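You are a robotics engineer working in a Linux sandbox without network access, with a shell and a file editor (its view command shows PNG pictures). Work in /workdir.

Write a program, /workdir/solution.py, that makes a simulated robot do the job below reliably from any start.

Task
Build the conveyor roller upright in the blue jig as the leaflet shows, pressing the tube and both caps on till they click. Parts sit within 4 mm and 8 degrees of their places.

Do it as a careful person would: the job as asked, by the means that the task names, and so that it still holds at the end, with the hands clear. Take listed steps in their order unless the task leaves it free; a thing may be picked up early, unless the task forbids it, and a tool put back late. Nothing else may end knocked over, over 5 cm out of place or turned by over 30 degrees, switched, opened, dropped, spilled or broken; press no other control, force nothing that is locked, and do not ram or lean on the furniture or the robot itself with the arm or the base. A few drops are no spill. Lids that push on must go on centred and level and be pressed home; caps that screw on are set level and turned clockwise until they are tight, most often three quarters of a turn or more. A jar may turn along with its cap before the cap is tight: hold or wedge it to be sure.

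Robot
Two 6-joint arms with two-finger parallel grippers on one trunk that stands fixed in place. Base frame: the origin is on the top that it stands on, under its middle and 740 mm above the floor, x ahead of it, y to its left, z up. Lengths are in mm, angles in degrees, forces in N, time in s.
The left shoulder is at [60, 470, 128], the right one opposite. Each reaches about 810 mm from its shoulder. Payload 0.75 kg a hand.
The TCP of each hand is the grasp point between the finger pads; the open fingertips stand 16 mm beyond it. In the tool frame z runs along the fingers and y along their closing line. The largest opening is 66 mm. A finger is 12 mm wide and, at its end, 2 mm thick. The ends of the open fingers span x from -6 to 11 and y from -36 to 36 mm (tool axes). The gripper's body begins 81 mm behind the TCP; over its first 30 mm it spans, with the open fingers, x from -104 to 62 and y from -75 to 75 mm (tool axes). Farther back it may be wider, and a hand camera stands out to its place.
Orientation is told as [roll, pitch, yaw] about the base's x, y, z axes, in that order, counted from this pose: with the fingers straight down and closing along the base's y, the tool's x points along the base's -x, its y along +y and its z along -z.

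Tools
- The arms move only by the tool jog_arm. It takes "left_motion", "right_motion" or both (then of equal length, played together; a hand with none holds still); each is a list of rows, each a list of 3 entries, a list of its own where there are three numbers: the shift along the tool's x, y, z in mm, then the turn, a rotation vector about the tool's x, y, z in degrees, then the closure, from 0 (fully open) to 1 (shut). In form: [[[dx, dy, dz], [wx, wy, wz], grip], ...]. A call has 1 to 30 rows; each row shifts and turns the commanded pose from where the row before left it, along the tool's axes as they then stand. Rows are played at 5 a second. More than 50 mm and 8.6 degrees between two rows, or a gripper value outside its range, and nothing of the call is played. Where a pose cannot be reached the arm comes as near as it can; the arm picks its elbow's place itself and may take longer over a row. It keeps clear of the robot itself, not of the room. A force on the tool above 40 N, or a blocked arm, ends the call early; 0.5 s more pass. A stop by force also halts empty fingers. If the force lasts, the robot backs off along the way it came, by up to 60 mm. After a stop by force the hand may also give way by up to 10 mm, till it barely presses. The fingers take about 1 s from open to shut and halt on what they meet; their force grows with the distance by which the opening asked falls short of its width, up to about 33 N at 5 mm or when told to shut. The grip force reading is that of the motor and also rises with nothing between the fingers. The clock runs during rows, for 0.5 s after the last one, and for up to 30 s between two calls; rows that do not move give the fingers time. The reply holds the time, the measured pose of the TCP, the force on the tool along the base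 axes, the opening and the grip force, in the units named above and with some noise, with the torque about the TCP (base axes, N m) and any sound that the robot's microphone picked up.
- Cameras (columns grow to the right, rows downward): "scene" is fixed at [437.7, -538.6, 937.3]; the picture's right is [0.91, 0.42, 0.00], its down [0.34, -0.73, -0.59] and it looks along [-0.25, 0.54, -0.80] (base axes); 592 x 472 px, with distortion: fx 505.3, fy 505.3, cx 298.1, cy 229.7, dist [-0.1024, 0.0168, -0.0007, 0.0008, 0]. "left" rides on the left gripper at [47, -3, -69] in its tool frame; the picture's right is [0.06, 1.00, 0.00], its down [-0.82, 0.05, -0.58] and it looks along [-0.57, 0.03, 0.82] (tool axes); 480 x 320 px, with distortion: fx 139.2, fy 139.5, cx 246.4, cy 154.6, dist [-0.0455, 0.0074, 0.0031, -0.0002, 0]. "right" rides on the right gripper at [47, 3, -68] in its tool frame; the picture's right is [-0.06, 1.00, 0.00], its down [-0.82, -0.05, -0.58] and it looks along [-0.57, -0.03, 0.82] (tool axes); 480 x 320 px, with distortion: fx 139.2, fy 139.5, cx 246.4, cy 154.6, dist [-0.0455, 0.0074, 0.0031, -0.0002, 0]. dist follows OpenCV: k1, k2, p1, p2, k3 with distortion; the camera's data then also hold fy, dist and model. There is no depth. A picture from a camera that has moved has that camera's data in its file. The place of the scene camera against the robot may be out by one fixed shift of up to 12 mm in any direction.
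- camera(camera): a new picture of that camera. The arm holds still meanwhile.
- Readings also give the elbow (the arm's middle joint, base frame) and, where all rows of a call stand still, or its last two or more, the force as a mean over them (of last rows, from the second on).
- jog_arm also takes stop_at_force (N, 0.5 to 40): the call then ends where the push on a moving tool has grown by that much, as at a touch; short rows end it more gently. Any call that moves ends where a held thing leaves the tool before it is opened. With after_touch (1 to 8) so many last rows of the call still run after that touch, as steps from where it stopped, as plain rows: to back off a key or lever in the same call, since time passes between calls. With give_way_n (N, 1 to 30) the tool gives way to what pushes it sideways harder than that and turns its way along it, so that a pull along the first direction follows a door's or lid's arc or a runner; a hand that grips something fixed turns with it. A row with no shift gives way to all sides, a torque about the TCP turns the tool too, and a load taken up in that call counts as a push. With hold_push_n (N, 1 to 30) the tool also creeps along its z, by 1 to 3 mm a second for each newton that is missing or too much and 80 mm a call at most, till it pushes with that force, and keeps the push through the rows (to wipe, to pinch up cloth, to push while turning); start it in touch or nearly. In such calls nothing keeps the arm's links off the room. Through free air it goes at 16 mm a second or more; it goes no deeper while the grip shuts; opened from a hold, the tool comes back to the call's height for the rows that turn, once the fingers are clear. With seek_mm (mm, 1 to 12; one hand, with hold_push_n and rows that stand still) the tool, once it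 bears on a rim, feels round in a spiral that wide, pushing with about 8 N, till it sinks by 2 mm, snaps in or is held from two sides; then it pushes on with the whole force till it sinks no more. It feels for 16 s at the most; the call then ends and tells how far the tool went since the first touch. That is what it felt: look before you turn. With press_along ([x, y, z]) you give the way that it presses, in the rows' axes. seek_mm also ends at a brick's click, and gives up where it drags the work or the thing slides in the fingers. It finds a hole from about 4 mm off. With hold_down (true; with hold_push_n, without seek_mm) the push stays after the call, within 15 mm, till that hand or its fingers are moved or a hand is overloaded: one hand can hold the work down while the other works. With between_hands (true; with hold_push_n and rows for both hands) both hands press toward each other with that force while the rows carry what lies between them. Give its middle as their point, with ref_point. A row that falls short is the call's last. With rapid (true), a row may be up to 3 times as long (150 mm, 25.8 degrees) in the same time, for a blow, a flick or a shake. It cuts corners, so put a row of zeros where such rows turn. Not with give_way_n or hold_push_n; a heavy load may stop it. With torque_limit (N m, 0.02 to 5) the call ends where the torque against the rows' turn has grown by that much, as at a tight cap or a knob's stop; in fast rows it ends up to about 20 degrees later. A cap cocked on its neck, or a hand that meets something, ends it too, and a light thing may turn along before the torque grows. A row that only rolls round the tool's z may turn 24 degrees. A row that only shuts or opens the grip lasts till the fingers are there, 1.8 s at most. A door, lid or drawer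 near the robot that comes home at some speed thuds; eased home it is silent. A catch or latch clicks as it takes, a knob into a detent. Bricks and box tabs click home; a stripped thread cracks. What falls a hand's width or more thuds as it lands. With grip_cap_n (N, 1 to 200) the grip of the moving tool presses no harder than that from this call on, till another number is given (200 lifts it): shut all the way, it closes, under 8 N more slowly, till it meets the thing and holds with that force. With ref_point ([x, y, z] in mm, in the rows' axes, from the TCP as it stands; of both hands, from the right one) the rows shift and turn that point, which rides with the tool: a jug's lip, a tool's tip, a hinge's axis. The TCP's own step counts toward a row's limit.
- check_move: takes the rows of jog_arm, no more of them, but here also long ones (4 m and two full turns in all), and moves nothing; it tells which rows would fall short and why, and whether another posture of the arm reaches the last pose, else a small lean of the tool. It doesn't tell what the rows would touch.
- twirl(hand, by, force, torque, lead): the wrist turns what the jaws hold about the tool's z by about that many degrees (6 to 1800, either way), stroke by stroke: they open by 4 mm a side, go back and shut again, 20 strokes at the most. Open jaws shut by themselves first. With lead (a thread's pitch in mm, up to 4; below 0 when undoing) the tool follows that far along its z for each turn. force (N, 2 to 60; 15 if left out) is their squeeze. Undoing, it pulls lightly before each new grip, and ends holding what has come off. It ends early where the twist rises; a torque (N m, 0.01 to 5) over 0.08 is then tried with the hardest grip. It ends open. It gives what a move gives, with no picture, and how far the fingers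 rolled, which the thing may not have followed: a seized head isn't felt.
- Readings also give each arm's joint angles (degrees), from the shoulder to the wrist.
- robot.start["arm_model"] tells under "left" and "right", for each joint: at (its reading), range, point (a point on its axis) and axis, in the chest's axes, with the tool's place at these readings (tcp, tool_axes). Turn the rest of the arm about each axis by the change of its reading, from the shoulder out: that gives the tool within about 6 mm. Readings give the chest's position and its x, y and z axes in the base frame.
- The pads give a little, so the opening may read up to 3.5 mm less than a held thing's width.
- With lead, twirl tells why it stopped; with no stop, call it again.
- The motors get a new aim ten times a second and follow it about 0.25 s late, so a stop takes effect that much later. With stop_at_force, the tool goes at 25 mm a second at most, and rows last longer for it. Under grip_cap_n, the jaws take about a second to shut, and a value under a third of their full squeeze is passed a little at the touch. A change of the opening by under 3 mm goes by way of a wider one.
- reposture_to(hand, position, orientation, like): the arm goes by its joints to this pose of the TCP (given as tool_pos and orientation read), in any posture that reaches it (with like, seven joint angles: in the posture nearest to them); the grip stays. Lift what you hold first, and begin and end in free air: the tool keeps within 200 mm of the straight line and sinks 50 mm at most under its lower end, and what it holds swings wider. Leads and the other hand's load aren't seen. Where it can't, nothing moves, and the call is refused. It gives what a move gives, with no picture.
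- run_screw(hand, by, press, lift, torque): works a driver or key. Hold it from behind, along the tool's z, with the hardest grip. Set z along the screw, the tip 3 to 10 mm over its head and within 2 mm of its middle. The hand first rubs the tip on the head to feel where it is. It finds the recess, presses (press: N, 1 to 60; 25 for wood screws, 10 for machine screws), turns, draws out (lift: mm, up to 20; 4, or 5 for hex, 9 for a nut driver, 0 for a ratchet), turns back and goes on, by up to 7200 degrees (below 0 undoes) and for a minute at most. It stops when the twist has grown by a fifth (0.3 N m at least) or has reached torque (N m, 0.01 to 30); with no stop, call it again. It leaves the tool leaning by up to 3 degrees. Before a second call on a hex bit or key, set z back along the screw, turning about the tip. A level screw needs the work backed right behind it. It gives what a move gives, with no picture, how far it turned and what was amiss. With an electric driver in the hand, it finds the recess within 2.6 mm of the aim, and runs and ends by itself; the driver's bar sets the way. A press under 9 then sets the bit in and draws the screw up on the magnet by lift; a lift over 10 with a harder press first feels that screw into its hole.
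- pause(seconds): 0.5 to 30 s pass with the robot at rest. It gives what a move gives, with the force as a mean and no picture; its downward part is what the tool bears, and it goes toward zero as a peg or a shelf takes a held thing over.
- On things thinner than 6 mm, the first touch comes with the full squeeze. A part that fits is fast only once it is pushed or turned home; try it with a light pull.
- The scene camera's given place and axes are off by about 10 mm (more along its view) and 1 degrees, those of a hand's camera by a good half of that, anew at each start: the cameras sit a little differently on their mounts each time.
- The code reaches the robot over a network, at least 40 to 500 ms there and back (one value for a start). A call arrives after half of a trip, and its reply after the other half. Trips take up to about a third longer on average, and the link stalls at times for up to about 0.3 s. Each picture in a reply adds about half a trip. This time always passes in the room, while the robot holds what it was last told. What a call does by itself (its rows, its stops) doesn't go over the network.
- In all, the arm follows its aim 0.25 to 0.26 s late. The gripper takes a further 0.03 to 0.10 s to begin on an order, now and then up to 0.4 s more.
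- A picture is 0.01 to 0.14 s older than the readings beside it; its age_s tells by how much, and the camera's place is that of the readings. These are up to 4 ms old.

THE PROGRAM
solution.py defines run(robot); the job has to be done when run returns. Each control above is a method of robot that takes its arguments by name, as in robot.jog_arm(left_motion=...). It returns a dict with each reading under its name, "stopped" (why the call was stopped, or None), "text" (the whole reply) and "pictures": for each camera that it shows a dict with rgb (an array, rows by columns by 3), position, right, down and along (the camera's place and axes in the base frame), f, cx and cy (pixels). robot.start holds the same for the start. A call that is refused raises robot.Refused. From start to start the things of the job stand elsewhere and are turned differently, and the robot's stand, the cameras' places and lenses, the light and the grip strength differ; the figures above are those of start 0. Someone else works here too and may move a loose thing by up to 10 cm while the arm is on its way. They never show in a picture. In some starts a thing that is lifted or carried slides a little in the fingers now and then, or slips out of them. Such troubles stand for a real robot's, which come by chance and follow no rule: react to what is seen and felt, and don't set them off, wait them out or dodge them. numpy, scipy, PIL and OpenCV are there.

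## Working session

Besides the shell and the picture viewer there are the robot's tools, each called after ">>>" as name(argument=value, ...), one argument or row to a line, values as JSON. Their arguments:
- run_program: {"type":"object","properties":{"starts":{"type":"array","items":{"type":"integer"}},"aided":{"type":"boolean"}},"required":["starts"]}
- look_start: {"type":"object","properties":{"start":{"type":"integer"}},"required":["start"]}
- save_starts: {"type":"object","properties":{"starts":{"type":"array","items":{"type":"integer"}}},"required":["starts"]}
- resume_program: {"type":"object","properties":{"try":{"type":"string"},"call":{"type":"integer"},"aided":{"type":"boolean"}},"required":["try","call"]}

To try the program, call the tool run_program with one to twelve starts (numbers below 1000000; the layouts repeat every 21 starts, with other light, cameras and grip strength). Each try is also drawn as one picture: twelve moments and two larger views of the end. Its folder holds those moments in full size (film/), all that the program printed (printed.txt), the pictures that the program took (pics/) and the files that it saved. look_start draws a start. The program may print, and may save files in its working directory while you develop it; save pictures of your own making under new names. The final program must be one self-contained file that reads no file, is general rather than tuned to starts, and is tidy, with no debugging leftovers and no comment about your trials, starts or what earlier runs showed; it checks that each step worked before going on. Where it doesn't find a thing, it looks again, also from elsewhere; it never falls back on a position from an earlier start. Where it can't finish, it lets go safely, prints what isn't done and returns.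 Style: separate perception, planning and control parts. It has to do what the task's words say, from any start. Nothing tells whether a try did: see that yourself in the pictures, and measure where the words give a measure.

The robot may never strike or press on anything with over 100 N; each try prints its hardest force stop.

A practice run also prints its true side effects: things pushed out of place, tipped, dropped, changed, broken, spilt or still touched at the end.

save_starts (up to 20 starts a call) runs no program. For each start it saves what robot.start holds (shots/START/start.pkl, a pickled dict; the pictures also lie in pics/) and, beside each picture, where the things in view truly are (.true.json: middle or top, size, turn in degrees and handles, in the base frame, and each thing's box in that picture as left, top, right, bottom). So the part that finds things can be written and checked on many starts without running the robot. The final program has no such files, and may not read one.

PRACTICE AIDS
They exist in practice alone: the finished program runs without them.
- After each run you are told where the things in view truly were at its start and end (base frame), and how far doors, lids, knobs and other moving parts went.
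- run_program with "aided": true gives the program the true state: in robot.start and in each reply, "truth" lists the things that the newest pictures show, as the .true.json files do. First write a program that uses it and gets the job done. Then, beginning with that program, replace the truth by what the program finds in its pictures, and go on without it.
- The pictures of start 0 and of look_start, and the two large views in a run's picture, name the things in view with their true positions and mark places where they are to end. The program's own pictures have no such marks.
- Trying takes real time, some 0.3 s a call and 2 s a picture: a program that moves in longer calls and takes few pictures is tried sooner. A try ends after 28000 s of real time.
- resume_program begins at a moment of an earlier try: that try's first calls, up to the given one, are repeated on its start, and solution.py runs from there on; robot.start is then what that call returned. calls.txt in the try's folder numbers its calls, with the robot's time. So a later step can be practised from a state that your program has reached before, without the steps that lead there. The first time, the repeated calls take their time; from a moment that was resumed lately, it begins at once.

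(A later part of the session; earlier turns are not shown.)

```bash
cd /workdir/dev; cat src/50_arm* src/60_hand*
```

```text
# ---------------------------------------------------------------------------------------------
# Control: moving an arm with soft, sticky joints
# ---------------------------------------------------------------------------------------------

class Mishap(Exception):
    """A step didn't work out."""


class Link:
    """Calls the robot, and counts the latches that are heard to snap shut and to pop open."""

    def __init__(self, robot):
        self.robot, self.start = robot, robot.start
        self.snaps = self.pops = 0

    def call(self, tool, **arguments):
        try:
            reply = getattr(self.robot, tool)(**arguments)
        except self.robot.Refused as refusal:
            raise Mishap(f"the robot refused: {refusal}") from None
        heard = str(reply.get("heard"))
        self.snaps += heard.count("snap") + heard.count("click")
        self.pops += heard.count("pop")
        return reply

    def picture(self, camera):
        return self.call("camera", camera=camera)["pictures"][camera]


class Friction:
    """Belief about each joint's dead band: its middle (reading minus command) and its half width.

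    Outside the band a joint follows its command; inside, it only creeps toward the middle.
    """

    USUAL = vec(0.2, 1.0, 0.6, 0.2, 0.35, 0.3)
    CREEP = vec(0.16, 0.06, 0.14, 0.22, 0.2, 0.2)      # share of the way per second
    WANDER = vec(1.0, 3.0, 2.0, 1.0, 1.5, 1.0)         # how much a change of posture shifts the middle
    STILL = vec(0.02, 0.05, 0.05, 0.05, 0.05, 0.1)     # errors that are let be

    def __init__(self):
        self.middles = np.arange(-4, 4.01, 0.04)[None, None, :]
        scales = np.exp(np.linspace(-0.8, 0.8, 11))
        self.widths = self.USUAL[:, None, None] * scales[None, :, None]
        self.width_prior = np.exp(-0.5 * (np.log(scales) / 0.3) ** 2)[None, :, None]
        self.reset(0.3)

    def reset(self, spread):
        self.belief = np.tile(self.width_prior * np.exp(-0.5 * (self.middles / spread) ** 2), (6, 1, 1))
        self.belief /= self.belief.sum((1, 2), keepdims=True)

    def response(self, pull, seconds):
        held = np.clip(pull, -self.widths, self.widths)
        return pull - held * np.exp(-self.CREEP * seconds)[:, None, None]

    def learn(self, before, old_command, waited, command, after, travelled):
        """Takes in that the joints went from `before` to `after`, the tool having come `travelled` mm."""
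        fresh = 1 - np.exp(-travelled / 400 - 0.01)
        for j in range(6):
            blurred = cv2.GaussianBlur(self.belief[j], (0, 1), (0.03 + 0.0008 * travelled * self.WANDER[j]) / 0.04, sigmaY=0.01)
            self.belief[j] = (1 - fresh) * blurred + fresh * blurred.sum(0) * self.width_prior[0] / self.width_prior.sum()
        q = before[:, None, None]
        if travelled < 15:
            q = q + self.response(old_command[:, None, None] + self.middles - q, waited)
        q = q + self.response(command[:, None, None] + self.middles - q, 1.0)
        self.belief = self.belief / (1 + ((q - after[:, None, None]) / (0.16 if travelled < 15 else 0.3)) ** 2) ** 3 + 1e-12
        self.belief /= self.belief.sum((1, 2), keepdims=True)

    @property
    def middle(self):
        return (self.belief * self.middles).sum((1, 2))

    def command(self, goal, now, boldness):
        """Joint command that should bring the joints from `now` to `goal`."""
        width, way = (self.belief * self.widths).sum((1, 2)), goal - now
        lead = np.minimum(np.maximum(abs(way) - self.STILL, 0) * (1 / self.CREEP - 1), width * (1 - self.CREEP))
        return goal + np.sign(way) * lead * boldness - self.middle


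class Arm:
    """Moves one arm to poses as its joints read them."""

    BEARING = 12.0      # N of upward force; friction alone reads less

    def __init__(self, link, side):
        self.link, self.side = link, side
        self.reply = link.start
        self.kin = Kinematics(self.reply["arm_model"][side], vec(0, 0, self.reply["chest position"][2]))
        self.friction = Friction()
        self.sent = self.pose                # the pose last commanded
        self.closure = 0.0

    @property
    def pose(self):
        angles = self.reply[self.side + "_orientation"]
        return Pose(self.reply[self.side + "_tool_pos"],
                    Rotation.from_euler("xyz", angles, degrees=True).as_matrix() @ FINGERS_DOWN)

    @property
    def opening(self):
        return float(self.reply[self.side + "_gripper_width"])

    @property
    def push(self):
        """How hard the tool seems to press down."""
        return float(self.reply[self.side + "_contact_force"][2])

    def call(self, tool, **arguments):
        self.reply = self.link.call(tool, **arguments)
        return self.reply

    def play(self, poses, rest=0, **options):
        """Commands the poses, one a row. Returns why the arm stopped early, or None."""
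        rows, last = [], self.sent
        for pose in poses:
            step = last.inverse() @ pose
            count = 1 + int(max(norm(step.p) / 48, norm(rotvec(step.R)) / 8.4))
            step = Pose().toward(step, 1 / count)
            rows += [[step.p.tolist(), rotvec(step.R).tolist(), self.closure]] * count
            for _ in range(count):
                last = last @ step
        rows += [[[0, 0, 0], [0, 0, 0], self.closure]] * rest
        for first in range(0, len(rows), 30):
            stopped = self.call("jog_arm", **{self.side + "_motion": rows[first:first + 30]}, **options)["stopped"]
            if stopped:
                self.anchor()
                return stopped
        self.sent = last
        return None

    def anchor(self):
        """Sets the command to where the arm is, for the robot may have shifted it by itself."""
        self.sent = self.pose
        try:
            self.call("reposture_to", hand=self.side, position=self.reply[self.side + "_tool_pos"],
                      orientation=self.reply[self.side + "_orientation"], like=self.reply[self.side + "_joint angles"])
        except Mishap:
            self.friction.reset(1.0)

    def move(self, goals, speed=25.0, learn=True, boldness=1.0):
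        """Goes through the poses in straight lines, at `speed` mm a row."""
        last, poses, travelled = self.pose, [], 0.0
        began, old_command = self.reply["time"], self.kin.joints(self.sent)
        before = q = self.kin.joints(last)
        for goal in goals:
            length = max(norm(goal.p - last.p), norm(rotvec(last.R.T @ goal.R)) * speed / 6.0, 1e-6)
            count = int(np.ceil(length / speed))
            for i in range(count):
                before, q = q, self.kin.joints(last.toward(goal, (i + 1) / count))
                poses.append(self.kin.forward(self.friction.command(q, before, boldness)))
            last, travelled = goal, travelled + length
        stopped = self.play(poses)
        if learn and not stopped and self.push < self.BEARING:
            waited = max(self.reply["time"] - began - 0.2 * len(poses) - 0.9, 0)
            self.friction.learn(before, old_command, waited, self.kin.joints(self.sent), self.kin.joints(self.pose), travelled)
        return stopped

    def grip(self, opening):
        self.closure = float(np.clip(1 - opening / MAX_OPENING, 0, 1))
        return self.play([], rest=2)


# ---------------------------------------------------------------------------------------------
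# Control: what one hand can do
# ---------------------------------------------------------------------------------------------

class Hand:
    """An arm with its camera. Its poses are true ones: the readings with the skew taken out."""

    HELD_UP = 4.5       # mm behind its command, at which a sinking hand bears on something
    LIGHT = 3.0         # N of grip, in which the spindle swings but doesn't slide
    PRESSING = 25.0     # N, at which the fingers begin to slide on a part

    def __init__(self, link, side):
        self.link, self.arm = link, Arm(link, side)
        self.eye = Eye(link.start["pictures"][side], self.arm.pose)
        self.load = None
        self.snaps = 0               # that had been heard when the load was gripped

    @property
    def pose(self):
        return self.arm.pose @ self.eye.skew

    @property
    def foot(self):
        return self.pose.apply(self.load.pose.p)

    @property
    def bulk(self):
        return self.load.points if self.load else None

    @property
    def clicked(self):
        return self.link.snaps > self.snaps

    def look(self):
        return self.eye.view(self.link.picture(self.arm.side), self.arm.opening)

    def watch(self, target, key=None):
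        """Measures the load and the target anew; with a `key` shape, that has to show well."""
        view = self.look()
        # Right over a hole, the hole's edge would be taken for the spindle's foot.
        if self.load and (key or self.load.part.shape is not SPINDLE) and not self.load.update(view):
            self.check(self.arm.play([], rest=2))
            if key:
                raise Mishap(f"the {self.load.part.name} doesn't show in the fingers")
        if not target.update(view, self.load, key) and key:
            raise Mishap("the camera doesn't show what was expected")
        return view

    def check(self, stopped):
        if self.load and (stopped or self.arm.opening < self.load.part.width - 5):
            self.arm.play([], rest=5)
            if self.arm.opening < 4:
                name, self.load = self.load.part.name, None
                raise Mishap(f"the {name} left the fingers")
        if stopped:
            raise Mishap(f"the arm stopped: {stopped}")

    def go(self, *poses, **options):
        self.check(self.arm.move([pose @ self.eye.skew.inverse() for pose in poses], **options))

    def follow(self, legs):
        for leg in legs:
            stride = max(1, int(22 / (np.linalg.norm(np.diff(leg, axis=0) * vec(1, 1, 1, 4, 4), axis=1).max() + 1e-6)))
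            self.go(*(pose_of(stance) for stance in leg[:0:-stride][::-1]))

    def settle(self, goal, aside, upward=4.0):
        """Brings the load's foot, or else the pads, that near to where they are with the hand at the goal."""
        point = self.load.pose.p if self.load else PADS
        for boldness in 0.85 ** np.arange(6):
            miss = self.pose.apply(point) - goal.apply(point)
            near = norm(miss[:2]) < aside and abs(miss[2]) < upward and norm(rotvec(self.pose.R.T @ goal.R)) < 1.5
            if near or self.arm.push > self.arm.BEARING:
                return
            self.go(goal, speed=12.0, boldness=boldness)

    def relax(self):
        """Takes the strain off the joints, so that they neither creep nor press."""
        self.go(self.pose, learn=False)

    def rise(self, by, step=20.0):
        self.go(self.pose.shifted(by * UP), speed=step, learn=False)

    def lower(self, goal, step, learn=True):
        """Sinks straight to the goal, a step at a time. Returns False where something holds the hand up."""
        height = self.pose.p[2] - goal.p[2]
        for left in np.linspace(height, 0, max(int(np.ceil(height / step)), 1) + 1)[1:]:
            before = self.pose.p[2]
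            self.go(goal.shifted(left * UP), learn=learn)
            behind, sunk = self.pose.p[2] - goal.p[2] - left, before - self.pose.p[2]
            if behind > self.HELD_UP / (2 if self.arm.push > self.arm.BEARING else 1) and sunk < 0.6 * step:
                return False
        return True

    def open(self, opening):
        self.load = None
        self.check(self.arm.grip(opening))

    def grasp(self, part, target, yaw, lean):
        """Closes in on the part, one of the target's bodies, from above, looking again on the way, and grips it."""
        def grip():
            pose = target.pose_of(part.shape)
            return pose_of(gripping(part, pose, yaw_for(pose, yaw), lean))

        clear = clear_rise(part, target.pose_of(part.shape)) * UP
        self.go(grip().shifted(clear), speed=12.0)
        self.watch(target, target.last_shape)
        self.settle(grip().shifted(clear), 2.5)
        if not self.lower(grip(), 10.0):
            raise Mishap(f"the fingers can't get down to the {part.name}")
        self.watch(target, target.last_shape)
        for _ in range(3):
            self.settle(grip(), 1.2, 1.2)
            self.relax()
            if self.pose.p[2] > grip().p[2] - 1.5:
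                break
        if part.shape is SPINDLE and target.last_pose.lies:      # it is so thin that the bench has to be felt
            self.lower(self.pose.shifted(-10 * UP), 2.5, learn=False)
            self.relax()
        pose, self.snaps = self.pose.inverse() @ target.pose_of(part.shape), self.link.snaps
        self.check(self.arm.grip(0))
        widest = part.width if target.pose_of(part.shape).stands else 2 * part.shape.radius
        if not part.width - 5.3 < self.arm.opening < widest + 3.7:
            raise Mishap(f"the fingers missed the {part.name}")
        self.load = Load(part, pose.shifted(vec(0, -pose.apply(pose.local(PADS)[2] * UP)[1], 0)))

    def lift(self):
        """Lifts the load off the bench. The spindle is eased out of its holder, and goes high as it may have slid."""
        start, spindle = self.pose, self.load.part.shape is SPINDLE
        if spindle and (start @ self.load.pose).lies:
            self.swing_up()
        else:
            for height in (5, 10, 15, 20, 25, 30, 45, 95) if spindle else (8, 45):
                self.go(start.shifted(height * UP), speed=10.0)
        self.load.update(self.look())

    def swing_up(self):
        """Lifts a lying spindle by one end, in a grip so light that it swings upright."""
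        try:
            self.check(self.arm.play([], rest=5, grip_cap_n=self.LIGHT))
            self.go(self.pose.shifted((HANGING + 45) * UP), speed=10.0)
            self.check(self.arm.play([], rest=5))
        finally:
            self.arm.play([], rest=5, grip_cap_n=200)
        self.load.pose = self.load.pose.turned(rotvec(swing(self.load.pose.axis, self.pose.R[2])), PADS)

    def holding(self, foot, yaw):
        """The pose in which the hand holds its load upright with its foot at that point."""
        R = hand_axes(yaw, self.load.slant)
        R = swing(R @ self.load.pose.axis, UP) @ R
        return Pose(foot - R @ self.load.pose.p, R)

    def peep(self, stack, yaw):
        """Looks past the load at the first gate, from close by."""
        part = self.load.part
        foot = stack.gate_of(part.gates[0]) + 20 * UP + peep_shift(part, yaw, self.load.slant)
        self.go(self.holding(foot, yaw), speed=12.0)
        self.watch(stack, part.gates[0])

    def depth_in(self, stack, gate):
        """How far past the gate the load is taken before it is pushed home."""
        return min(14.0, stack.gate_of(gate)[2] - stack.base.p[2] - self.load.part.seat - 5)

    def is_through(self, stack, gate):
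        way = stack.gate_of(gate) - self.foot
        return self.clicked or (way[2] > self.depth_in(stack, gate) - 3 and norm(way[:2]) < 12)

    def enter(self, stack, gate, yaw):
        """Sets the load over the gate by eye, and takes it down till it is in or is held up."""
        def over(height):
            return self.holding(stack.gate_of(gate) + height * UP, yaw)

        if gate is self.load.part.gates[0]:
            self.go(over(18), speed=10.0)
        elif not self.lower(over(13), 10.0):
            return
        self.watch(stack)
        if self.lower(over(6), 4.5):
            self.settle(over(5), 1.1)
            self.lower(over(-self.depth_in(stack, gate)), 3.5, learn=False)

    def feel_in(self):
        """Lets the load, which bears on a rim, feel for the way in."""
        self.relax()
        if not self.arm.play([], rest=3, hold_push_n=10, seek_mm=5, press_along=(-self.arm.sent.R[2]).tolist()):
            self.arm.anchor()
        self.check(None)

    def thread(self, stack, yaw):
        """Takes the load down through the gates that are still ahead of it."""
        part = self.load.part
        for gate in part.gates:
            for attempt in range(3):
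                if self.is_through(stack, gate):
                    break
                if attempt:
                    self.rise(stack.gate_of(gate)[2] + 20 - self.foot[2], 10.0)
                    if gate is part.gates[0]:
                        self.peep(stack, yaw)
                self.enter(stack, gate, yaw)
                if part.shape is not SPINDLE and not self.is_through(stack, gate):      # the spindle would only swivel
                    self.feel_in()
            if not self.is_through(stack, gate):
                raise Mishap(f"the {part.name} doesn't go on")

    def push_home(self, stack):
        """Takes the load down the stack to its seat, and presses it till it clicks if it is to.

        A harder or sideways push can pry an earlier latch open, so the push grows slowly and is kept in line.
        """
        part, start = self.load.part, self.pose
        depth = self.foot[2] - stack.base.p[2] - lowest_foot(part, self.load.slant)
        if depth > 10:
            self.lower(start.shifted((7 - depth) * UP), 10.0, learn=False)
        for _ in range(0 if part.shape is PULLEY else 30):
            way = start.p - self.pose.p
            if self.clicked or way[2] > depth + 7 or self.arm.push > (self.PRESSING if part.clicks else self.arm.BEARING):
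                return
            self.check(self.arm.play([self.arm.sent.shifted(vec(*0.6 * way[:2].clip(-2, 2), -1.5))]))

    def let_go(self, height):
        """Opens, and goes straight up till the hand is at that height."""
        opening = wide_for(self.load.part)
        self.relax()
        self.open(opening)
        self.rise(max(height - self.pose.p[2], 10), 15.0)
        self.arm.anchor()

    def set_down(self):
        """Lowers the load till the bench bears it, and lets go. Returns its pose."""
        part = self.load.part
        self.lower(self.pose.shifted((12 - part.shape.bottom(self.pose @ self.load.pose)) * UP), 10.0)
        self.lower(self.pose.shifted(-24 * UP), 3.5, learn=False)
        pose = self.pose @ self.load.pose
        self.let_go(self.pose.p[2] + hover_rise(part, pose))
        return part.shape.grounded(pose)
```

```bash
cd /workdir/dev; cat src/70_job*
```

```text
# ---------------------------------------------------------------------------------------------
# The job
# ---------------------------------------------------------------------------------------------

SIDES = {"left": -1, "right": 1}                     # the way that each arm swings toward the middle
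LOOKOUTS = ((290, 0), (290, 40), (290, 80))          # distance from the shoulder, and bearing toward the middle
MORE_LOOKOUTS = ((400, 60), (400, 30), (400, 0), (240, -30))
LOOKOUT_HEIGHT = 330.0


class Attempts:
    """What has been tried in vain on one part."""

    def __init__(self):
        self.stances = []            # in which it couldn't be gripped, put on or seen
        self.mirages = []            # places where it seemed to be, and wasn't
        self.deliveries = 0          # in its present grip
        self.disturbed = False       # whether it may have fallen over since it was last seen closely


class Job:
    STEPS = 30      # allowed for each part; three do when all goes well

    def __init__(self, robot):
        self.link, self.cell = Link(robot), Cell()
        self.hands = {side: Hand(self.link, side) for side in SIDES}
        self.side = "left"           # the hand at work; the other one is parked
        self.pictures = []           # of the survey, as Colours
        self.stack = None            # the stack as a Target, while the hand is at it
        self.jigs = {}               # side: where that arm last measured the jig
        self.move = None
        self.tried = Attempts()
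        self.unheard = 0             # latches that were given up on

    @property
    def hand(self):
        return self.hands[self.side]

    @property
    def open_latches(self):
        return sum(part.clicks for part in self.cell.mounted) - self.link.snaps + self.link.pops - self.unheard

    # Getting about

    def lookout(self, side, radius=290, bearing=0):
        return self.hands[side].arm.kin.stance(vec(radius, SIDES[side] * bearing, LOOKOUT_HEIGHT, 0, 0))

    def planner(self, side, slack=1.0):
        other = next(s for s in SIDES if s != side)
        kin = self.hands[other].arm.kin
        elbow, wrist, tool = kin.links(kin.joints(pose_of(self.lookout(other))))
        rods = [(kin.shoulder, elbow, 35), (elbow, wrist, 35), (wrist, tool.p - 90 * tool.axis, 100)]
        return Planner(side, self.hands[side].arm.kin, self.hands[side].eye.skew, rods, self.cell, slack)

    def planners(self, slack=1.0):
        return [self.planner(side, slack) for side in SIDES]

    def travel(self, goal):
        hand, self.stack = self.hand, None
        bodies = self.cell.surroundings() + self.cell.stack()
        legs = self.planner(self.side).route(stance_of(hand.pose), goal, hand.arm.opening, bodies, hand.bulk)
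        if legs is None:
            raise Mishap("there is no clear way")
        hand.follow(legs)

    def park(self):
        if norm(self.hand.pose.p - self.lookout(self.side)[:3]) > 25:
            self.travel(self.lookout(self.side))

    def switch_to(self, side):
        if side != self.side:
            self.park()
            self.side = side

    def back_off(self):
        """After a mishap: lets go of what is on the stack already, and goes straight up."""
        hand = self.hand
        if hand.load and self.stack and hand.is_through(self.stack, hand.load.part.gates[0]):
            return hand.let_go(OVER_STACK)
        hand.relax()
        if not hand.load:
            hand.open(MAX_OPENING)
        lowest = hand.pose.apply(hand.bulk)[:, 2].min() if hand.load else hand.pose.p[2] - 16
        room = self.planner(self.side).headroom(stance_of(hand.pose), hand.arm.opening, hand.bulk)
        hand.rise(np.clip(OVER_STACK - 16 - lowest, 0, room))

    # Finding things

    def scene_view(self):
        return View(self.link.picture("scene"))

    def tour(self, side, lookouts):
        """Takes a picture from each of the lookouts, which are above everything on the bench, and parks the hand."""
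        hand, views = self.hands[side], []
        for lookout in lookouts + (None,):
            ends = hand.arm.kin.polar(np.array([stance_of(hand.pose), self.lookout(side, *lookout or ())]))
            hand.follow([hand.arm.kin.stance(np.linspace(*ends, 30))])
            if lookout:
                views.append(hand.look())
        return views

    def survey(self):
        views, cell = [], self.cell
        for hand in self.hands.values():
            hand.open(MAX_OPENING)
        for lookouts in (LOOKOUTS, MORE_LOOKOUTS):
            for side in SIDES:
                views += self.tour(side, lookouts)
            calibrated = [hand.eye.calibrate([v for v in views if v.eye is hand.eye]) for hand in self.hands.values()]
            self.pictures = [colours_of(view) for view in views + [self.scene_view()]]
            found = spot_all(self.pictures)
            if all(calibrated) and len(found) > len(PARTS):
                break
        if JIG not in found:
            raise Mishap("the blue jig wasn't found")
        cell.jig, cell.holder = found[JIG], found.get(HOLDER)
        cell.loose = {part: found[part.shape] for part in PARTS if part.shape in found}
        if cell.holder:
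            cell.loose[PARTS[0]] = cell.holder.shifted(HOLDER_FLOOR * UP)
        leaflet, likeness = spot_leaflet(self.pictures)
        cell.leaflet = leaflet if likeness > SURE else None

    def on_bench(self, places):
        around = places[:, None] + circle(45, 0, 8)[0]
        return np.max([p.at(p.pixels(around), BENCH) for p in self.pictures], 0).mean(1) > 0.8

    def views_all_round(self):
        yield [self.hand.look()]
        self.park()
        yield [self.scene_view()] + self.tour(self.side, LOOKOUTS)
        for lookouts in (LOOKOUTS, MORE_LOOKOUTS):
            for side in SIDES:
                if (side, lookouts) != (self.side, LOOKOUTS):
                    yield self.tour(side, lookouts)

    def search(self, part):
        """Looks for a part whose place isn't known: on the bench from ever more places, and then on the stack."""
        cell, sightings = self.cell, []
        hiders = cell.stack() + [(part.shape, cell.jig.shifted(part.seat * UP))]
        for views in self.views_all_round():
            for view in views:
                sightings += spot_lost(colours_of(view, hiders + cell.surroundings()), part.shape,
                                       cell.surroundings() + cell.stack(), self.tried.mirages)
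            best = agreed(sightings)
            if best and best.score > SURE ** 3:
                cell.loose[part], self.tried.disturbed = best.pose, True
                return
        self.tried.mirages.clear()
        self.look_over_stack(part)

    def examine(self, part):
        """Takes two close looks at a part that may have fallen over, to see how it rests."""
        cell, tried, pictures = self.cell, self.tried, []
        place = part.shape.middle(cell.loose[part]) * vec(1, 1, 0)
        options = {planner.side: planner.viewpoints(part, place, tried.stances) for planner in self.planners()}
        side = min(options, key=lambda side: options[side][1])
        stances, cost = options[side]
        tried.stances.append(stances[0])
        if np.isfinite(cost):
            self.switch_to(side)
            self.hand.open(MAX_OPENING)
            for stance in stances:
                self.travel(stance)
                pictures.append(colours_of(self.hand.look(), cell.stack()))
        pose = pictures and recognise(pictures, part.shape, place)
        if not pose:
            self.lose(part)
        tried.stances.pop()
        cell.loose[part], tried.disturbed = part.shape.grounded(pose), False

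    def lose(self, part):
        self.tried.mirages.append(part.shape.middle(self.cell.loose.pop(part)))
        raise Mishap(f"the {part.name} isn't where it seemed to be")

    def notice_moves(self, picture, parts, sought):
        """Follows those of the standing parts that someone has moved. Returns whether there were any."""
        cell, moved = self.cell, False
        for part in parts:
            pose = cell.loose[part]
            if part.shape is not SPINDLE and pose.stands and not spot_near(picture, part.shape, standing(), pose.p, 25):
                sighting = spot_near(picture, part.shape, standing(), pose.p, 140, cell.surroundings(part) + cell.stack())
                if sighting and (part is sought or sighting.score > 0.65):
                    cell.loose[part], moved = sighting.pose, True
        return moved

    def find_again(self, part, expected):
        """From above where the part is expected: the target to grasp, or None if things have been moved."""
        cell, middle = self.cell, part.shape.middle(expected)
        picture = colours_of(self.hand.look(), cell.stack())
        if part.shape is SPINDLE and expected.stands:
            sighting = spot_near(picture, HOLDER, standing(range(0, 180, 10)), middle, 30)
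            holder = sighting.pose if sighting else cell.holder
            bodies = [(HOLDER, holder), (SPINDLE, holder.shifted(HOLDER_FLOOR * UP))]
        else:
            sighting = spot_near(picture, part.shape, [part.shape.resting(expected.R)], middle, 30)
            bodies = [(part.shape, sighting.pose if sighting else expected)]
        target = Target(self.hand.eye, bodies, 4 if sighting else 8)
        found = target.update(picture.view, key=part.shape)
        if found:
            cell.loose[part] = target.last_pose.shifted(-target.bodies[0][0].bottom(target.base) * UP)
        if self.notice_moves(picture, [other for other in cell.loose if other is not part or not found], part):
            return None
        if not found:
            del cell.loose[part]
            raise Mishap(f"the {part.name} isn't where it was")
        return target

    # Handling a part

    def fetch(self, part):
        tried = self.tried
        moves = (next_move(self.planners(slack), part, self.on_bench, tried.stances) for slack in (1.0, 0.2))
        self.move = move = next(filter(None, moves), None)
        if move is None:
            del self.cell.loose[part]
            raise Mishap(f"the {part.name} can't be reached")
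        self.switch_to(move.side)
        hand = self.hand
        hand.open(wide_for(part))
        tried.stances.append(move.stance)
        self.travel(raised(move.stance, hover_rise(part, move.pose)))
        target = self.find_again(part, move.pose)
        if target:
            hand.grasp(part, target, *move.stance[3:])
        tried.stances.pop()
        if hand.load:
            tried.deliveries, tried.mirages = 0, []
            hand.lift()

    def put_down(self, part):
        """Sets the load on the bench, so that it can best be taken on from there."""
        hand, options = self.hand, []
        planner, slants, along = self.planner(self.side, slack=0.5), vec(hand.load.slant), hand.load.pose.local(PADS)[2]
        for rest in rests_for(self.planners(), part, hand.pose.p, self.on_bench):
            (stance,), (cost,) = planner.holds(part, rest.pose, slants, along, self.tried.stances)
            options.append((cost + rest.onward, stance))
        cost, stance = min(options, key=lambda option: option[0], default=(np.inf, None))
        if not np.isfinite(cost):
            raise Mishap(f"there is no place to put the {part.name} down")
        self.tried.stances.append(stance)
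        self.travel(raised(stance, 40))
        hand.load.update(hand.look())
        self.cell.loose[part], self.tried.disturbed = hand.set_down(), True
        self.tried.stances.pop()

    def visit_stack(self, stance):
        """Goes to a stance over the jig and begins to measure the stack afresh."""
        self.travel(stance)
        known = self.jigs.get(self.side)
        self.stack = Target(self.hand.eye, self.cell.stack(known), 4 if known else 7)

    def deliver(self, part):
        hand, tried = self.hand, self.tried
        self.cell.loose.pop(part, None)
        if not self.move.direct:
            return self.put_down(part)
        (yaw,), (cost,) = self.planner(self.side, slack=0).mounts(part, [hand.load.slant], tried.stances)
        tried.deliveries += 1
        if part.shape is not SPINDLE and (tried.deliveries > 3 or not np.isfinite(cost)):
            return self.put_down(part)
        if not np.isfinite(cost):
            raise Mishap(f"the {part.name} can't be put on as it is held")
        foot = self.jigs.get(self.side, self.cell.jig).p + (part.entry + APPROACH + 4) * UP
        tried.stances.append(stance_of(hand.holding(foot, yaw)))
        self.visit_stack(stance_of(hand.holding(foot + peep_shift(part, yaw, hand.load.slant), yaw)))
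        hand.watch(self.stack, part.gates[0])
        hand.peep(self.stack, yaw)
        self.jigs[self.side] = self.stack.base
        self.put_on(yaw)

    def put_on(self, yaw):
        self.hand.thread(self.stack, yaw)
        self.hand.push_home(self.stack)
        self.hand.let_go(OVER_STACK)

    def look_over_stack(self, part):
        """Takes an empty hand over the stack, in a stance in which it could press the part."""
        leans = SLANTS[MOUNTABLE]
        options = [(cost, planner.side, yaw, lean) for planner in self.planners()
                   for lean, yaw, cost in zip(leans, *planner.mounts(part, leans, self.tried.stances))]
        _, side, yaw, lean = min(options)
        self.switch_to(side)
        stance = gripping(part, self.jigs.get(side, self.cell.jig), yaw, lean)
        stance[2] = OVER_STACK + 8
        self.tried.stances.append(stance)
        self.hand.open(wide_for(part))
        self.visit_stack(stance)

    def inspect(self, part):
        """From over the stack: sees whether the part is at its seat, and takes it on if it is stuck higher up."""
        hand, stack, self.stack = self.hand, self.stack, None
        stack.add((part.shape, stack.base.shifted((part.seat + 2) * UP)), lean=1.0, rise=6)
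        view = hand.watch(stack, part.shape)
        if not shows_colour(view, part.shape, stack.last_pose):
            raise Mishap(f"the {part.name} isn't on the stack")
        if part.shape is PULLEY or stack.last_pose.p[2] - stack.base.p[2] - part.seat < 8:
            self.cell.mounted.append(part)
            return
        print(f"The {part.name} isn't at its seat; taking it further down.")
        yaw, lean = stance_of(hand.pose)[3:]
        try:
            hand.grasp(part, stack, yaw, lean)
        finally:
            stack.remove_last()
            self.stack = stack
        self.put_on(yaw)

    def press_again(self, part):
        print(f"A latch is open; pressing the {part.name} again.")
        self.look_over_stack(part)
        hand, stack = self.hand, self.stack
        hand.watch(stack, stack.last_shape)
        hand.grasp(part, stack, *stance_of(hand.pose)[3:])
        hand.push_home(stack)
        hand.let_go(OVER_STACK)

    # The order of things

    def advance(self, part):
        """Takes the next step toward getting the part to its seat."""
        if self.hand.load:
            self.deliver(part)
        elif part in self.cell.loose and self.tried.disturbed:
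            self.examine(part)
        elif part in self.cell.loose:
            self.fetch(part)
        elif self.stack:
            self.inspect(part)
        else:
            self.search(part)

    def attempt(self, step, part):
        try:
            step(part)
        except Mishap as mishap:
            print(f"Trying again: {mishap}.")
            self.safely(self.back_off)

    def mount(self, part):
        """Gets the part to its seat, and then presses till every latch so far has been heard to hold."""
        self.tried, snaps = Attempts(), self.link.snaps
        for _ in range(self.STEPS):
            if part not in self.cell.mounted:
                self.attempt(self.advance, part)
        if part not in self.cell.mounted:
            raise Mishap(f"the {part.name} couldn't be mounted")
        self.tried, pressed = Attempts(), []
        while self.open_latches > 0 and len(pressed) < 6:
            silent = part.clicks and self.link.snaps == snaps and len(pressed) < 3
            pressed.append(part if silent else min((p for p in self.cell.mounted if p.clicks), key=pressed.count))
            self.attempt(self.press_again, pressed[-1])
        self.unheard += self.open_latches

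    @staticmethod
    def safely(step, *arguments):
        try:
            step(*arguments)
        except Mishap as mishap:
            print(f"Going on, though {mishap}.")

    def build(self):
        try:
            self.survey()
            for part in PARTS:
                self.mount(part)
        except Mishap as mishap:
            left = [part.name for part in PARTS if part not in self.cell.mounted]
            print(f"Giving up, as {mishap}. Not mounted: {', '.join(left)}.")
        else:
            print("The roller is built" + (", but not every latch was heard to hold." if self.unheard > 0 else "."))
        if self.hand.load:
            self.safely(self.put_down, self.hand.load.part)
        if self.cell.jig:
            self.safely(self.park)


def run(robot):
    Job(robot).build()
```

```bash
cd /workdir/dev; cat dbg.py drop.py d_all.py d_sp.py ed.py t23.py t20.py off.py
```

```text
# ======================= debug instrumentation (not part of the program) =======================
import pickle, builtins, time as _time, traceback, sys as _sys
from PIL import Image, ImageDraw
np.set_printoptions(precision=1, suppress=True, linewidth=220)
_dbg=open('debug.txt','w'); LOG=[]; TRUTH={}; _N=[0]; _T0=_time.time(); _JOB=[]; _FITS=[]
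def dprint(*a,**k): builtins.print(*a,**k,file=_dbg,flush=True)
def print(*a,**k): builtins.print(*a,**k); dprint('PRINT',*a)
KEY=dict(zip(PARTS,('steel','black','roller','yellow','red')))
def _truth(r):
    for t in r.get('truth') or []: TRUTH[t['name'].split()[0]]=t
def _tr(part):
    t=TRUTH.get(KEY[part]); return t and (t['centre'],t['tilt'])
class _Robot:
    def __init__(s,r): s._r=r; s.start=r.start; s.Refused=r.Refused; s.calls=0; _truth(r.start)
    def __getattr__(s,n):
        def call(**k):
            r=getattr(s._r,n)(**k); s.calls+=1; _truth(r)
            if n=='camera': _N[0]+=1; LOG.append(('pic',_N[0],k['camera'],r))
            if r.get('stopped') and 'left the tool' in r['stopped']: dprint('   !!SLIP at',r['left_tool_pos'],r['right_tool_pos'])
            if r.get('stopped') or r.get('heard'): dprint('   !!',n,'call',s.calls,'t',r.get('time'),'stopped',r.get('stopped'),'heard',r.get('heard'))
            ex={a:b for a,b in r.items() if not a.startswith(('left_','right_','chest','left joints','right joints')) and a not in('text','truth','pictures','time','stopped','heard','taken')}
            ex.pop('stops so far',0)
            if ex and not r.get('stopped'): dprint('   !!extra',n,ex)
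            return r
        return call
def _overlay(fit,name,z=3):
    view=fit.scene(fit.x)[0][0]; tr=[t for t in fit.traces(range(fit.fitted)) if t.picture==0]; box=(140,0,350,230)
    im=Image.fromarray((255*(view.rgb/255.)**.7).astype(np.uint8)).crop(box); im=im.resize((int(im.width*z),int(im.height*z)),Image.BICUBIC); d=ImageDraw.Draw(im)
    for t in tr:
        for u,v in (t.pixels+.5-box[:2])*z: d.ellipse([u-.6,v-.6,u+.6,v+.6],fill=[(255,0,255),(0,255,255),(255,255,0),(255,128,0),(255,0,0),(0,255,0)][t.body%6])
    im.save(f'ov_{_N[0]:03d}_{name}.jpg',quality=88)
def _wrap(cls,name,before=None,after=None):
    f=getattr(cls,name)
    def g(self,*a,**k):
        c=before(self,*a,**k) if before else None
        r=f(self,*a,**k)
        if after: after(self,r,c,*a,**k)
        return r
    setattr(cls,name,g)
def _fa(s,r,c,*a,**k):
    _FITS.append(r); who=[_sys._getframe(i).f_locals.get('self') for i in (2,3)]
    if len(_FITS)<3 and not any(f.name=='recognise' for f in traceback.extract_stack()): _overlay(r,''.join(type(w).__name__[0] for w in who if w)+str(len(_FITS)))
_wrap(Fit,'solve',after=_fa)
def _tb(s,view,load=None,key=None):
    _FITS.clear(); LOG.append(('target',_N[0],pickle.dumps(dict(bodies=[(_SN[sh],p.p,p.R) for sh,p in s.bodies],cov=s.covariance,last=s.last and (s.last.p,s.last.R),skew=s.eye.skew.R,mount=(s.eye.mount.p,s.eye.mount.R),nominal=(s.eye.nominal.p,s.eye.nominal.R),opening=view.fingers.half*2,load=load and (load.part.name,load.pose.p,load.pose.R),key=key and _SN[key]))))
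_SN={globals()[n]:n for n in 'JIG HOLDER SPINDLE PULLEY TUBE BEARING_CAP SPINDLE_CAP'.split()}
def _ta(s,r,c,view,load=None,key=None):
    if any(f.name=='recognise' for f in traceback.extract_stack()):
        if r and s.fit.share>.5: dprint(f'      hyp pic{_N[0]} merit {s.fit.merit:.0f} share {s.fit.share:.2f}',s.bodies[0][0].middle(s.base),s.base.axis)
        return
    for f in _FITS: dprint(f'  pic{_N[0]} target',r,'d',f.x[:3],'yaw %.1f'%f.x[3],'dskew',f.x[4:7],'own',f.x[10:],'sup',(100*f.support).astype(int),f.shown,'skew',rotvec(s.eye.skew.R),'base',s.base.p)
_wrap(Target,'update',_tb,_ta)
def _lb(s,view):
    _FITS.clear(); LOG.append(('load',_N[0],(s.part.name,s.pose.p,s.pose.R,view.eye.mount.p,view.eye.mount.R,view.fingers.half*2)))
def _la(s,r,c,view):
    dprint(f'  pic{_N[0]} load',r,*[(f.x,int(100*f.support[0]),int(f.shown[0])) for f in _FITS[:2]],[round(float(f.merit)) for f in _FITS],'H',s.pose.p,'slant %.1f'%s.slant,'truth',_tr(s.part))
_wrap(Load,'update',_lb,_la)
_wrap(Eye,'calibrate',after=lambda s,r,c,v:dprint('mount',s.mount.p,rotvec(s.nominal.R.T@s.mount.R),_FITS[-1].support))
def _ga(s,r,c,*poses,**k):
    g=poses[-1]; p=s.pose; who=_sys._getframe(2).f_code.co_name
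    dprint(f'      {who} t{s.arm.reply["time"]} c{s.link.robot.calls} p',p.p,'err',p.p-g.p,rotvec(p.R@g.R.T),'F',np.array(s.arm.reply[s.arm.side+'_contact_force']),'w',s.arm.opening,*(('foot',(p@s.load.pose).p) if s.load else ()))
_wrap(Hand,'go',after=_ga)
def _mb(s,*a,**k): return s.kin.joints(s.pose),s.kin.joints(s.sent),s.reply['time']
_wrap(Arm,'move',_mb,lambda s,r,c,goals,*a,**k:LOG.append(('move',s.side,c,s.kin.joints(goals[-1]),s.kin.joints(s.sent),s.kin.joints(s.pose),s.reply['time'],k,r,s.friction.middle)))
def _pa(s,r,c,poses,*a,**k):
    if _sys._getframe(2).f_code.co_name=='push_home': dprint(f'      press c{s.link.robot.calls} p',s.pose.p,'F',np.array(s.reply[s.side+'_contact_force']),'w',s.opening)
_wrap(Arm,'play',after=_pa)
_wrap(Arm,'grip',after=lambda s,r,c,o:dprint('   grip',o,'->',s.opening,s.reply[s.side+'_grip_force']))
for _n in ('grasp','peep','enter','feel_in','push_home','let_go','set_down','swing_up'):
    if hasattr(Hand,_n): _wrap(Hand,_n,before=lambda s,*a,_n=_n,**k:dprint(' -',_n,s.load and _tr(s.load.part)))
for _n in ('fetch','deliver','inspect','search','put_down','look_over_stack','press_again','examine'):
    if hasattr(Job,_n): _wrap(Job,_n,before=lambda s,part,*a,_n=_n,**k:dprint('==',_n,part.name,s.side,'real %.0f'%(_time.time()-_T0),'truth',_tr(part)))
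_nm=next_move
def next_move(planners,part,*a):
    cell=planners[0].cell; m=_nm(planners,part,*a); dprint('  plan',m and (m.side,round(float(m.cost),1),m.stance,m.direct),'pose',cell.loose[part].p,cell.loose[part].axis); return m
def _sa(s,r,c):
    c=s.cell; dprint('survey jig',c.jig.p,'leaflet',c.leaflet and (c.leaflet.p,round(float(azimuth(c.leaflet.R[:,0])))),'skews',[rotvec(h.eye.skew.R) for h in s.hands.values()])
    for p,q in c.loose.items(): dprint('   ',p.name,q.p,_tr(p))
_wrap(Job,'survey',after=_sa)
_run=run
def run(robot):
    try: _run(_Robot(robot))
    except Exception as e: dprint(traceback.format_exc()); builtins.print('CRASH',repr(e))
    finally:
        dprint('END real %.0f cpu %.0f'%(_time.time()-_T0,_time.process_time())); pickle.dump(LOG,open('log.pkl','wb'))


# ---- deliberate drops (practice only)
import zlib
_deliver=Job.deliver
def _drop(s,part):
    if _DROPS.get(part.name,0)>0:
        _DROPS[part.name]-=1
        rng=np.random.default_rng(zlib.crc32((part.name+str(s.link.start['right_joint angles'])+str(s.link.start['pictures']['scene']['position'])).encode()))
        hand=s.hand; st=stance_of(hand.pose); pl=s.planner(s.side); s.cell.loose.pop(part,None)
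        for _ in range(200):
            g=st+np.r_[rng.uniform(-90,90,2),rng.uniform(30,140),rng.uniform(-40,40),0]; g[4]=hand.load.slant+rng.choice([-1,1])*rng.uniform(25,60)
            if pl.cost(g[None],66,s.cell.surroundings()+s.cell.stack())<30 and s.on_bench(vec(*g[:2],0)[None])[0]: break
        else: return _deliver(s,part)
        s.travel(g); dprint('   !!DROP at',g); hand.arm.grip(66); hand.arm.play([],rest=10); hand.check(None) if 0 else None
        hand.load=None; raise Mishap('dropped on purpose')
    return _deliver(s,part)
Job.deliver=_drop

_DROPS={'pulley':1,'tube':1,'yellow cap':1,'red cap':1}

_DROPS={'spindle':1}
_mount=Job.mount
def _m(s,part):
    if part.shape is SPINDLE: _mount(s,part)
Job.mount=_m
def sub(f,a,b):
    f='/workdir/dev/'+f; s=open(f).read(); assert s.count(a)==1,(f,a,s.count(a)); open(f,'w').write(s.replace(a,b))
def between(f,a,b,new):
    f='/workdir/dev/'+f; s=open(f).read(); assert s.count(a)==1,(f,a,s.count(a)); i=s.index(a); j=s.index(b,i) if b else len(s); open(f,'w').write(s[:i]+new+s[j:])
from t20 import *
KEYN={'spindle':'steel','pulley':'black','tube':'roller','yellow':'yellow','red':'red'}
run=sys.argv[1]; shape=dict(zip(KEYN,PARTS))[sys.argv[2]].shape; truth=vec(*map(float,sys.argv[3].split(',')),0); ns=list(map(int,sys.argv[4:])); ims=[]
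for n,view,r in views(run):
    if n not in ns: continue
    t=time.time(); pic=colours_of(view); ss=spot_lost(pic,shape,[],[])
    best=max((pic.likeness(shape,a,truth+level_grid(24,24,2)).max(),k) for k,a in enumerate(possible_attitudes(shape)))
    print(n,view.camera.p,'best near truth %.2f'%best[0],[(s.place.round(),round(float(s.score),2)) for s in ss],'%.1fs'%(time.time()-t))
    ims+=[view.rgb,np.dstack([(255*pic.classes[k,1:-1,1:-1]).astype(np.uint8) for k in (OTHER,BENCH,WHITE)])]
mont(ims,'/tmp/m.png',4,1)
from rp import *
def views(run):
    """(n, view, reply) for all hand pictures, with the eye's state from the nearest logged target."""
    log=pickle.load(open(f'/workdir/runs/{run}/log.pkl','rb'))
    sts=[(e[1],pickle.loads(e[2]),next(p[2] for p in log if p[0]=='pic' and p[1]==e[1])) for e in log if e[0]=='target']
    for e in log:
        if e[0]=='pic' and e[2]!='scene':
            _,n,cam,r=e
            c=[s for s in sts if s[2]==cam]
            if not c: continue
            st=min(c,key=lambda s:abs(s[0]-n))[1]; op=st['opening'] if any(s[0]==n for s in c) else 66.
            eye=Eye.__new__(Eye); eye.nominal=Pose(*st['nominal']); eye.mount=Pose(*st['mount']); eye.skew=Pose(R=st['skew']); eye.skews=[rotvec(st['skew'])]
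            yield n,eye.view(r['pictures'][cam],op),r
if __name__=='__main__':
  for n,view,r in views('021_start12'):
    if n not in (18,19,20,21,22,23,24): continue
    pic=colours_of(view); place=vec(409,306,0)
    near=place+level_grid(30,30,2)
    s=pic.likeness(PULLEY,Pose(),near); i=s.argmax()
    ins,within=pic.match(PULLEY,Pose(),near[i:i+1])
    ly=[pic.likeness(PULLEY,a,place+level_grid(40,40,4)).max() for a in fallen(PULLEY)]
    top=pic.pixels(near[i]+circle(13,46,8)[0])
    print(n,view.camera.p,'standing',near[i],s[i].round(2),'in sight',ins,'within',within,'lying',max(ly).round(2),'grey',pic.at(top,GREY).mean(),'dark',pic.at(top,DARK).mean(),sample(view.rgb,top).mean(0))
import glob,pickle,json,sys,time
for f in sorted(glob.glob('/workdir/dev/src/[1-4]*.py')): exec(compile(open(f).read(),f,'exec'))
from PIL import Image, ImageDraw
from mont import mont
np.set_printoptions(precision=2, suppress=True, linewidth=200)
def readpose(r,side): return Pose(r[side+'_tool_pos'],Rotation.from_euler('xyz',r[side+'_orientation'],degrees=True).as_matrix()@FINGERS_DOWN)
def overlay(fit,i=0,box=None,z=3,size=110):
    tr=[t for t in fit.traces() if t[0]==i]; view=fit.scene(fit.x)[i][0]
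    if box is None:
        P=tr[0][5]; c=(P.max(0)+P.min(0))/2 if len(P) else view.middle; box=np.r_[c-size/2,c+size/2].round().astype(int)
    im=Image.fromarray((255*(view.rgb/255.)**.7).astype(np.uint8)).crop(tuple(box)); im=im.resize((int(im.width*z),int(im.height*z)),Image.BICUBIC); d=ImageDraw.Draw(im)
    for t in tr:
        for u,v in (t[5]+.5-box[:2])*z: d.ellipse([u-.6,v-.6,u+.6,v+.6],fill=[(255,0,255),(0,255,255),(255,255,0),(255,128,0)][t[1]%4])
    return np.array(im)
```

```bash
cd /workdir/dev; grep -v '^      ' ../runs/023_start1/debug.txt | cut -c1-220 | head -70; cat rp.py
```

```text
   grip 66.0 -> 66.0 0.1
   grip 66.0 -> 66.0 0.0
mount [ 40.8  -1.4 -66.8] [ 0.1  0.2 -0.6] [0.7]
mount [ 46.    9.  -62.2] [-0.2 -0.2 -0.3] [0.9]
survey jig [233.2 197.9   0. ] leaflet (array([395., -35.,   0.]), -135) skews [array([0.3, 1.1, 0.1]), array([ 1.3, -0.4, -4.1])]
    pulley [238.9 331.    0. ] ([244.0, 333.0, 23.0], 0)
    tube [82.8 74.9  0. ] ([89.0, 80.0, 50.0], 0)
    yellow cap [176.4 -30.7   0. ] ([182.0, -23.0, 14.0], 0)
    red cap [403.1 273.9   0. ] ([404.0, 279.0, 10.0], 0)
    spindle [484.  375.4   6. ] ([488.0, 375.0, 104.0], 0)
== fetch spindle left real 44 truth ([488.0, 375.0, 104.0], 0)
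  plan ('left', 0.0, array([486.9, 374.6, 156. , -15. ,   0. ]), True) pose [484.  375.4   6. ] [0. 0. 1.]
   grip 34 -> 34.0 0.2
  pic8 target True d [ 2.4 -2.2  5.6] yaw 4.2 dskew [ 0.2 -0.3  0.1] own [0.2 0.2 0. ] sup [75 86] [74 73] skew [0.6 0.8 0.2] base [485.1 371.    5.6]
 - grasp None
  pic9 target True d [-0.4  0.2  1.9] yaw -0.0 dskew [-0.  0.  0.] own [-0.  -0.1  0. ] sup [65 86] [76 74] skew [0.5 0.8 0.2] base [484.7 371.2   7.4]
  pic10 target True d [-0.8  0.1  1.5] yaw 0.1 dskew [0.1 0.1 0. ] own [-0.1  0.   0. ] sup [71 77] [76 83] skew [0.6 0.9 0.3] base [483.9 371.3   8.9]
   grip 0 -> 11.2 32.7
  pic11 load True (array([ 0.4,  0.1, -3. ,  0.7, -1.3,  0. ]), 41, 90) (array([-4.6, -0.1, -1.6,  1.8,  6.1, -0.1]), 55, 102) [-2, 14, -6, -3, -11, -6] H [ 13.3  -4.5 147.9] slant 6.2 truth ([488.0, 372.0, 198.0], 1)
   !!DROP at [553.  316.2 291.5 -30.8  44.4]
   !! jog_arm call 50 t 91.4 stopped None heard thud
   grip 66 -> 65.8 0.1
PRINT Trying again: dropped on purpose.
   grip 66.0 -> 65.8 0.1
== search spindle left real 91 truth ([519.0, 189.0, 6.0], 90)
== examine spindle left real 124 truth ([519.0, 189.0, 6.0], 90)
   grip 66.0 -> 65.8 0.0
== fetch spindle left real 150 truth ([519.0, 189.0, 6.0], 90)
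  plan ('left', 4.6, array([437.1, 198.8,  13.5, 347.5,  15. ]), True) pose [602.6 162.2   0.9] [-1.   0.2 -0. ]
   grip 34 -> 33.7 0.1
  pic19 target True d [ -1.5  -0.9 -10. ] yaw 0.5 dskew [-0.2 -1.7 -0.1] own [] sup [68] [163] skew [ 0.2 -0.7  0.1] base [622.9 155.2   9.7]
 - grasp None
  pic20 target True d [0.6 2.9 0.6] yaw 0.2 dskew [-1.  -0.2  0. ] own [] sup [48] [146] skew [-0.7 -0.9  0.1] base [623.6 158.1   9.6]
  pic20 target True d [-6.1  3.5 -1.4] yaw -0.2 dskew [ 0.2 -1.1  0. ] own [] sup [55] [148] skew [-0.7 -0.9  0.1] base [623.6 158.1   9.6]
PRINT Trying again: the fingers can't get down to the spindle.
   grip 66.0 -> 65.8 0.2
== fetch spindle left real 168 truth ([519.0, 189.0, 6.0], 90)
  plan None pose [622.9 155.2   9.7] [-1.   0.2 -0.1]
  plan ('left', 31.0, array([456.4, 190.4,  -3.6, 348.1,  30. ]), True) pose [622.9 155.2   9.7] [-1.   0.2 -0.1]
   grip 34 -> 33.7 0.1
  pic21 target True d [ 0.1 -3.3  0.6] yaw -1.5 dskew [-0.5  0.  -0.1] own [] sup [29] [145] skew [-0.4  1.3  0.1] base [607.2 157.   34.2]
  pic21 target True d [-1.6 -3.7  4.1] yaw -0.1 dskew [-0.7  0.3 -0.1] own [] sup [53] [145] skew [-0.4  1.3  0.1] base [607.2 157.   34.2]
 - grasp None
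  pic22 target True d [-1.4 -0.3 -0. ] yaw 0.4 dskew [-0.2  1.  -0.6] own [] sup [48] [138] skew [-0.5  1.   0.1] base [600.1 157.3  33.4]
  pic22 target True d [-7.   0.6 -0.9] yaw -0.2 dskew [-0.2 -0.2 -0. ] own [] sup [50] [134] skew [-0.5  1.   0.1] base [600.1 157.3  33.4]
  pic23 target False d [1.4 4.  1.5] yaw 1.0 dskew [-3.5 -0.8  0.5] own [] sup [39] [110] skew [-0.5  1.   0.1] base [600.1 157.3  33.4]
  pic23 target False d [ 2.7 -1.1 -2.3] yaw -0.4 dskew [-0.   0.9 -0. ] own [] sup [38] [113] skew [-0.5  1.   0.1] base [600.1 157.3  33.4]
PRINT Trying again: the camera doesn't show what was expected.
   grip 66.0 -> 65.8 0.1
== fetch spindle left real 184 truth ([519.0, 189.0, 6.0], 90)
  plan ('left', 10.7, array([439.1, 193. ,  24.2, 167.9,   0. ]), True) pose [607.2 157.   34.2] [-1.   0.2 -0.1]
   grip 34 -> 33.7 0.1
  pic24 target True d [ 9.4 12.4 -1. ] yaw 1.4 dskew [-0.6 -0.4  0.3] own [] sup [56] [85] skew [-0.7  0.5  0.4] base [616.1 172.   40.1]
  pic24 target True d [ 9.  11.8 -2.3] yaw 1.8 dskew [-1.3 -0.8  0.2] own [] sup [57] [85] skew [-0.7  0.5  0.4] base [616.1 172.   40.1]
 - grasp None
  pic25 target True d [-0.2 -2.1  0. ] yaw -0.0 dskew [-0.8  0.4  0.1] own [] sup [48] [78] skew [-0.7  1.9  0.4] base [604.6 177.5  40.3]
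  pic25 target True d [-10.6   2.9  -5.9] yaw 1.4 dskew [-0.   1.4 -0. ] own [] sup [67] [86] skew [-0.7  1.9  0.4] base [604.6 177.5  40.3]
PRINT Trying again: the fingers can't get down to the spindle.
   grip 66.0 -> 65.8 0.1
== fetch spindle left real 204 truth ([519.0, 189.0, 6.0], 90)
  plan ('left', 13.9, array([452.4, 202.7,  18.5, 349.4,  15. ]), True) pose [616.1 172.   40.1] [-1.   0.2 -0.2]
   grip 34 -> 33.7 0.1
  pic26 target True d [ 4.8 -3.4  4.3] yaw -0.5 dskew [-0.4  1.2 -0.1] own [] sup [56] [160] skew [-1.   2.2  0.1] base [605.1 162.1  44.4]
  pic26 target True d [ 5.  -3.3  3.1] yaw -0.6 dskew [-0.5  0.8 -0. ] own [] sup [60] [161] skew [-1.   2.2  0.1] base [605.1 162.1  44.4]
 - grasp None
  pic27 target True d [-0.4 -2.2  4.4] yaw 0.6 dskew [ 1.5 -0.1 -0.8] own [] sup [41] [150] skew [-1.2  1.7  0.1] base [598.4 160.1  42.6]
  pic27 target True d [-6.3 -0.3 -1.7] yaw -1.1 dskew [-0.2 -0.5  0. ] own [] sup [45] [152] skew [-1.2  1.7  0.1] base [598.4 160.1  42.6]
  pic28 target False d [ 1.5 -0.9  3.9] yaw 0.1 dskew [ 0.6 -2.2 -0.1] own [] sup [34] [125] skew [-1.2  1.7  0.1] base [598.4 160.1  42.6]
  pic28 target False d [13.   5.3 -0.8] yaw 0.9 dskew [-0.5 -0.2  0.1] own [] sup [44] [130] skew [-1.2  1.7  0.1] base [598.4 160.1  42.6]
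PRINT Trying again: the camera doesn't show what was expected.
# replay helpers for logged target updates
from off import *
import off
G=vars(off)
def states(run):
    log=pickle.load(open(f'/workdir/runs/{run}/log.pkl','rb')); pics={e[1]:e for e in log if e[0]=='pic'}
    for e in log:
        if e[0]=='target':
            _,n,cam,r=pics[e[1]]; yield n,pickle.loads(e[2]),r['pictures'][cam],r
def build(st,pic):
    eye=Eye.__new__(Eye); eye.nominal=Pose(*st['nominal']); eye.mount=Pose(*st['mount']); eye.skew=Pose(R=st['skew']); eye.skews=[]
    t=Target.__new__(Target); t.eye=eye; t.bodies=[(G[n],Pose(p,R)) for n,p,R in st['bodies']]; t.covariance=st['cov']; t.last=st['last'] and Pose(*st['last'])
    load=st['load'] and Load(next(p for p in PARTS if p.name==st['load'][0]),Pose(*st['load'][1:]))
    return t,eye.view(pic,st['opening']),load,st['key'] and G[st['key']]
FITS=[]
_s=Fit.solve
def solve(self,*a,**k):
    r=_s(self,*a,**k); FITS.append(r); return r
Fit.solve=solve
def keypoint(t,view,key):
    shape=key or t.bodies[-1][0]
    return (view.reading@t.eye.skew).local(t.top_of(shape))
def draw(fit,box=(140,0,350,230),z=3):
    view=fit.scene(fit.x)[0][0]; tr=[t for t in fit.traces(range(fit.fitted)) if t.picture==0]
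    im=Image.fromarray((255*(view.rgb/255.)**.7).astype(np.uint8)).crop(box); im=im.resize((int(im.width*z),int(im.height*z)),Image.BICUBIC); d=ImageDraw.Draw(im)
    for t in tr:
        for u,v in (t.pixels+.5-box[:2])*z: d.ellipse([u-.6,v-.6,u+.6,v+.6],fill=[(255,0,255),(0,255,255),(255,255,0),(255,128,0),(255,0,0),(0,255,0)][t.body%6])
    return np.array(im)
```

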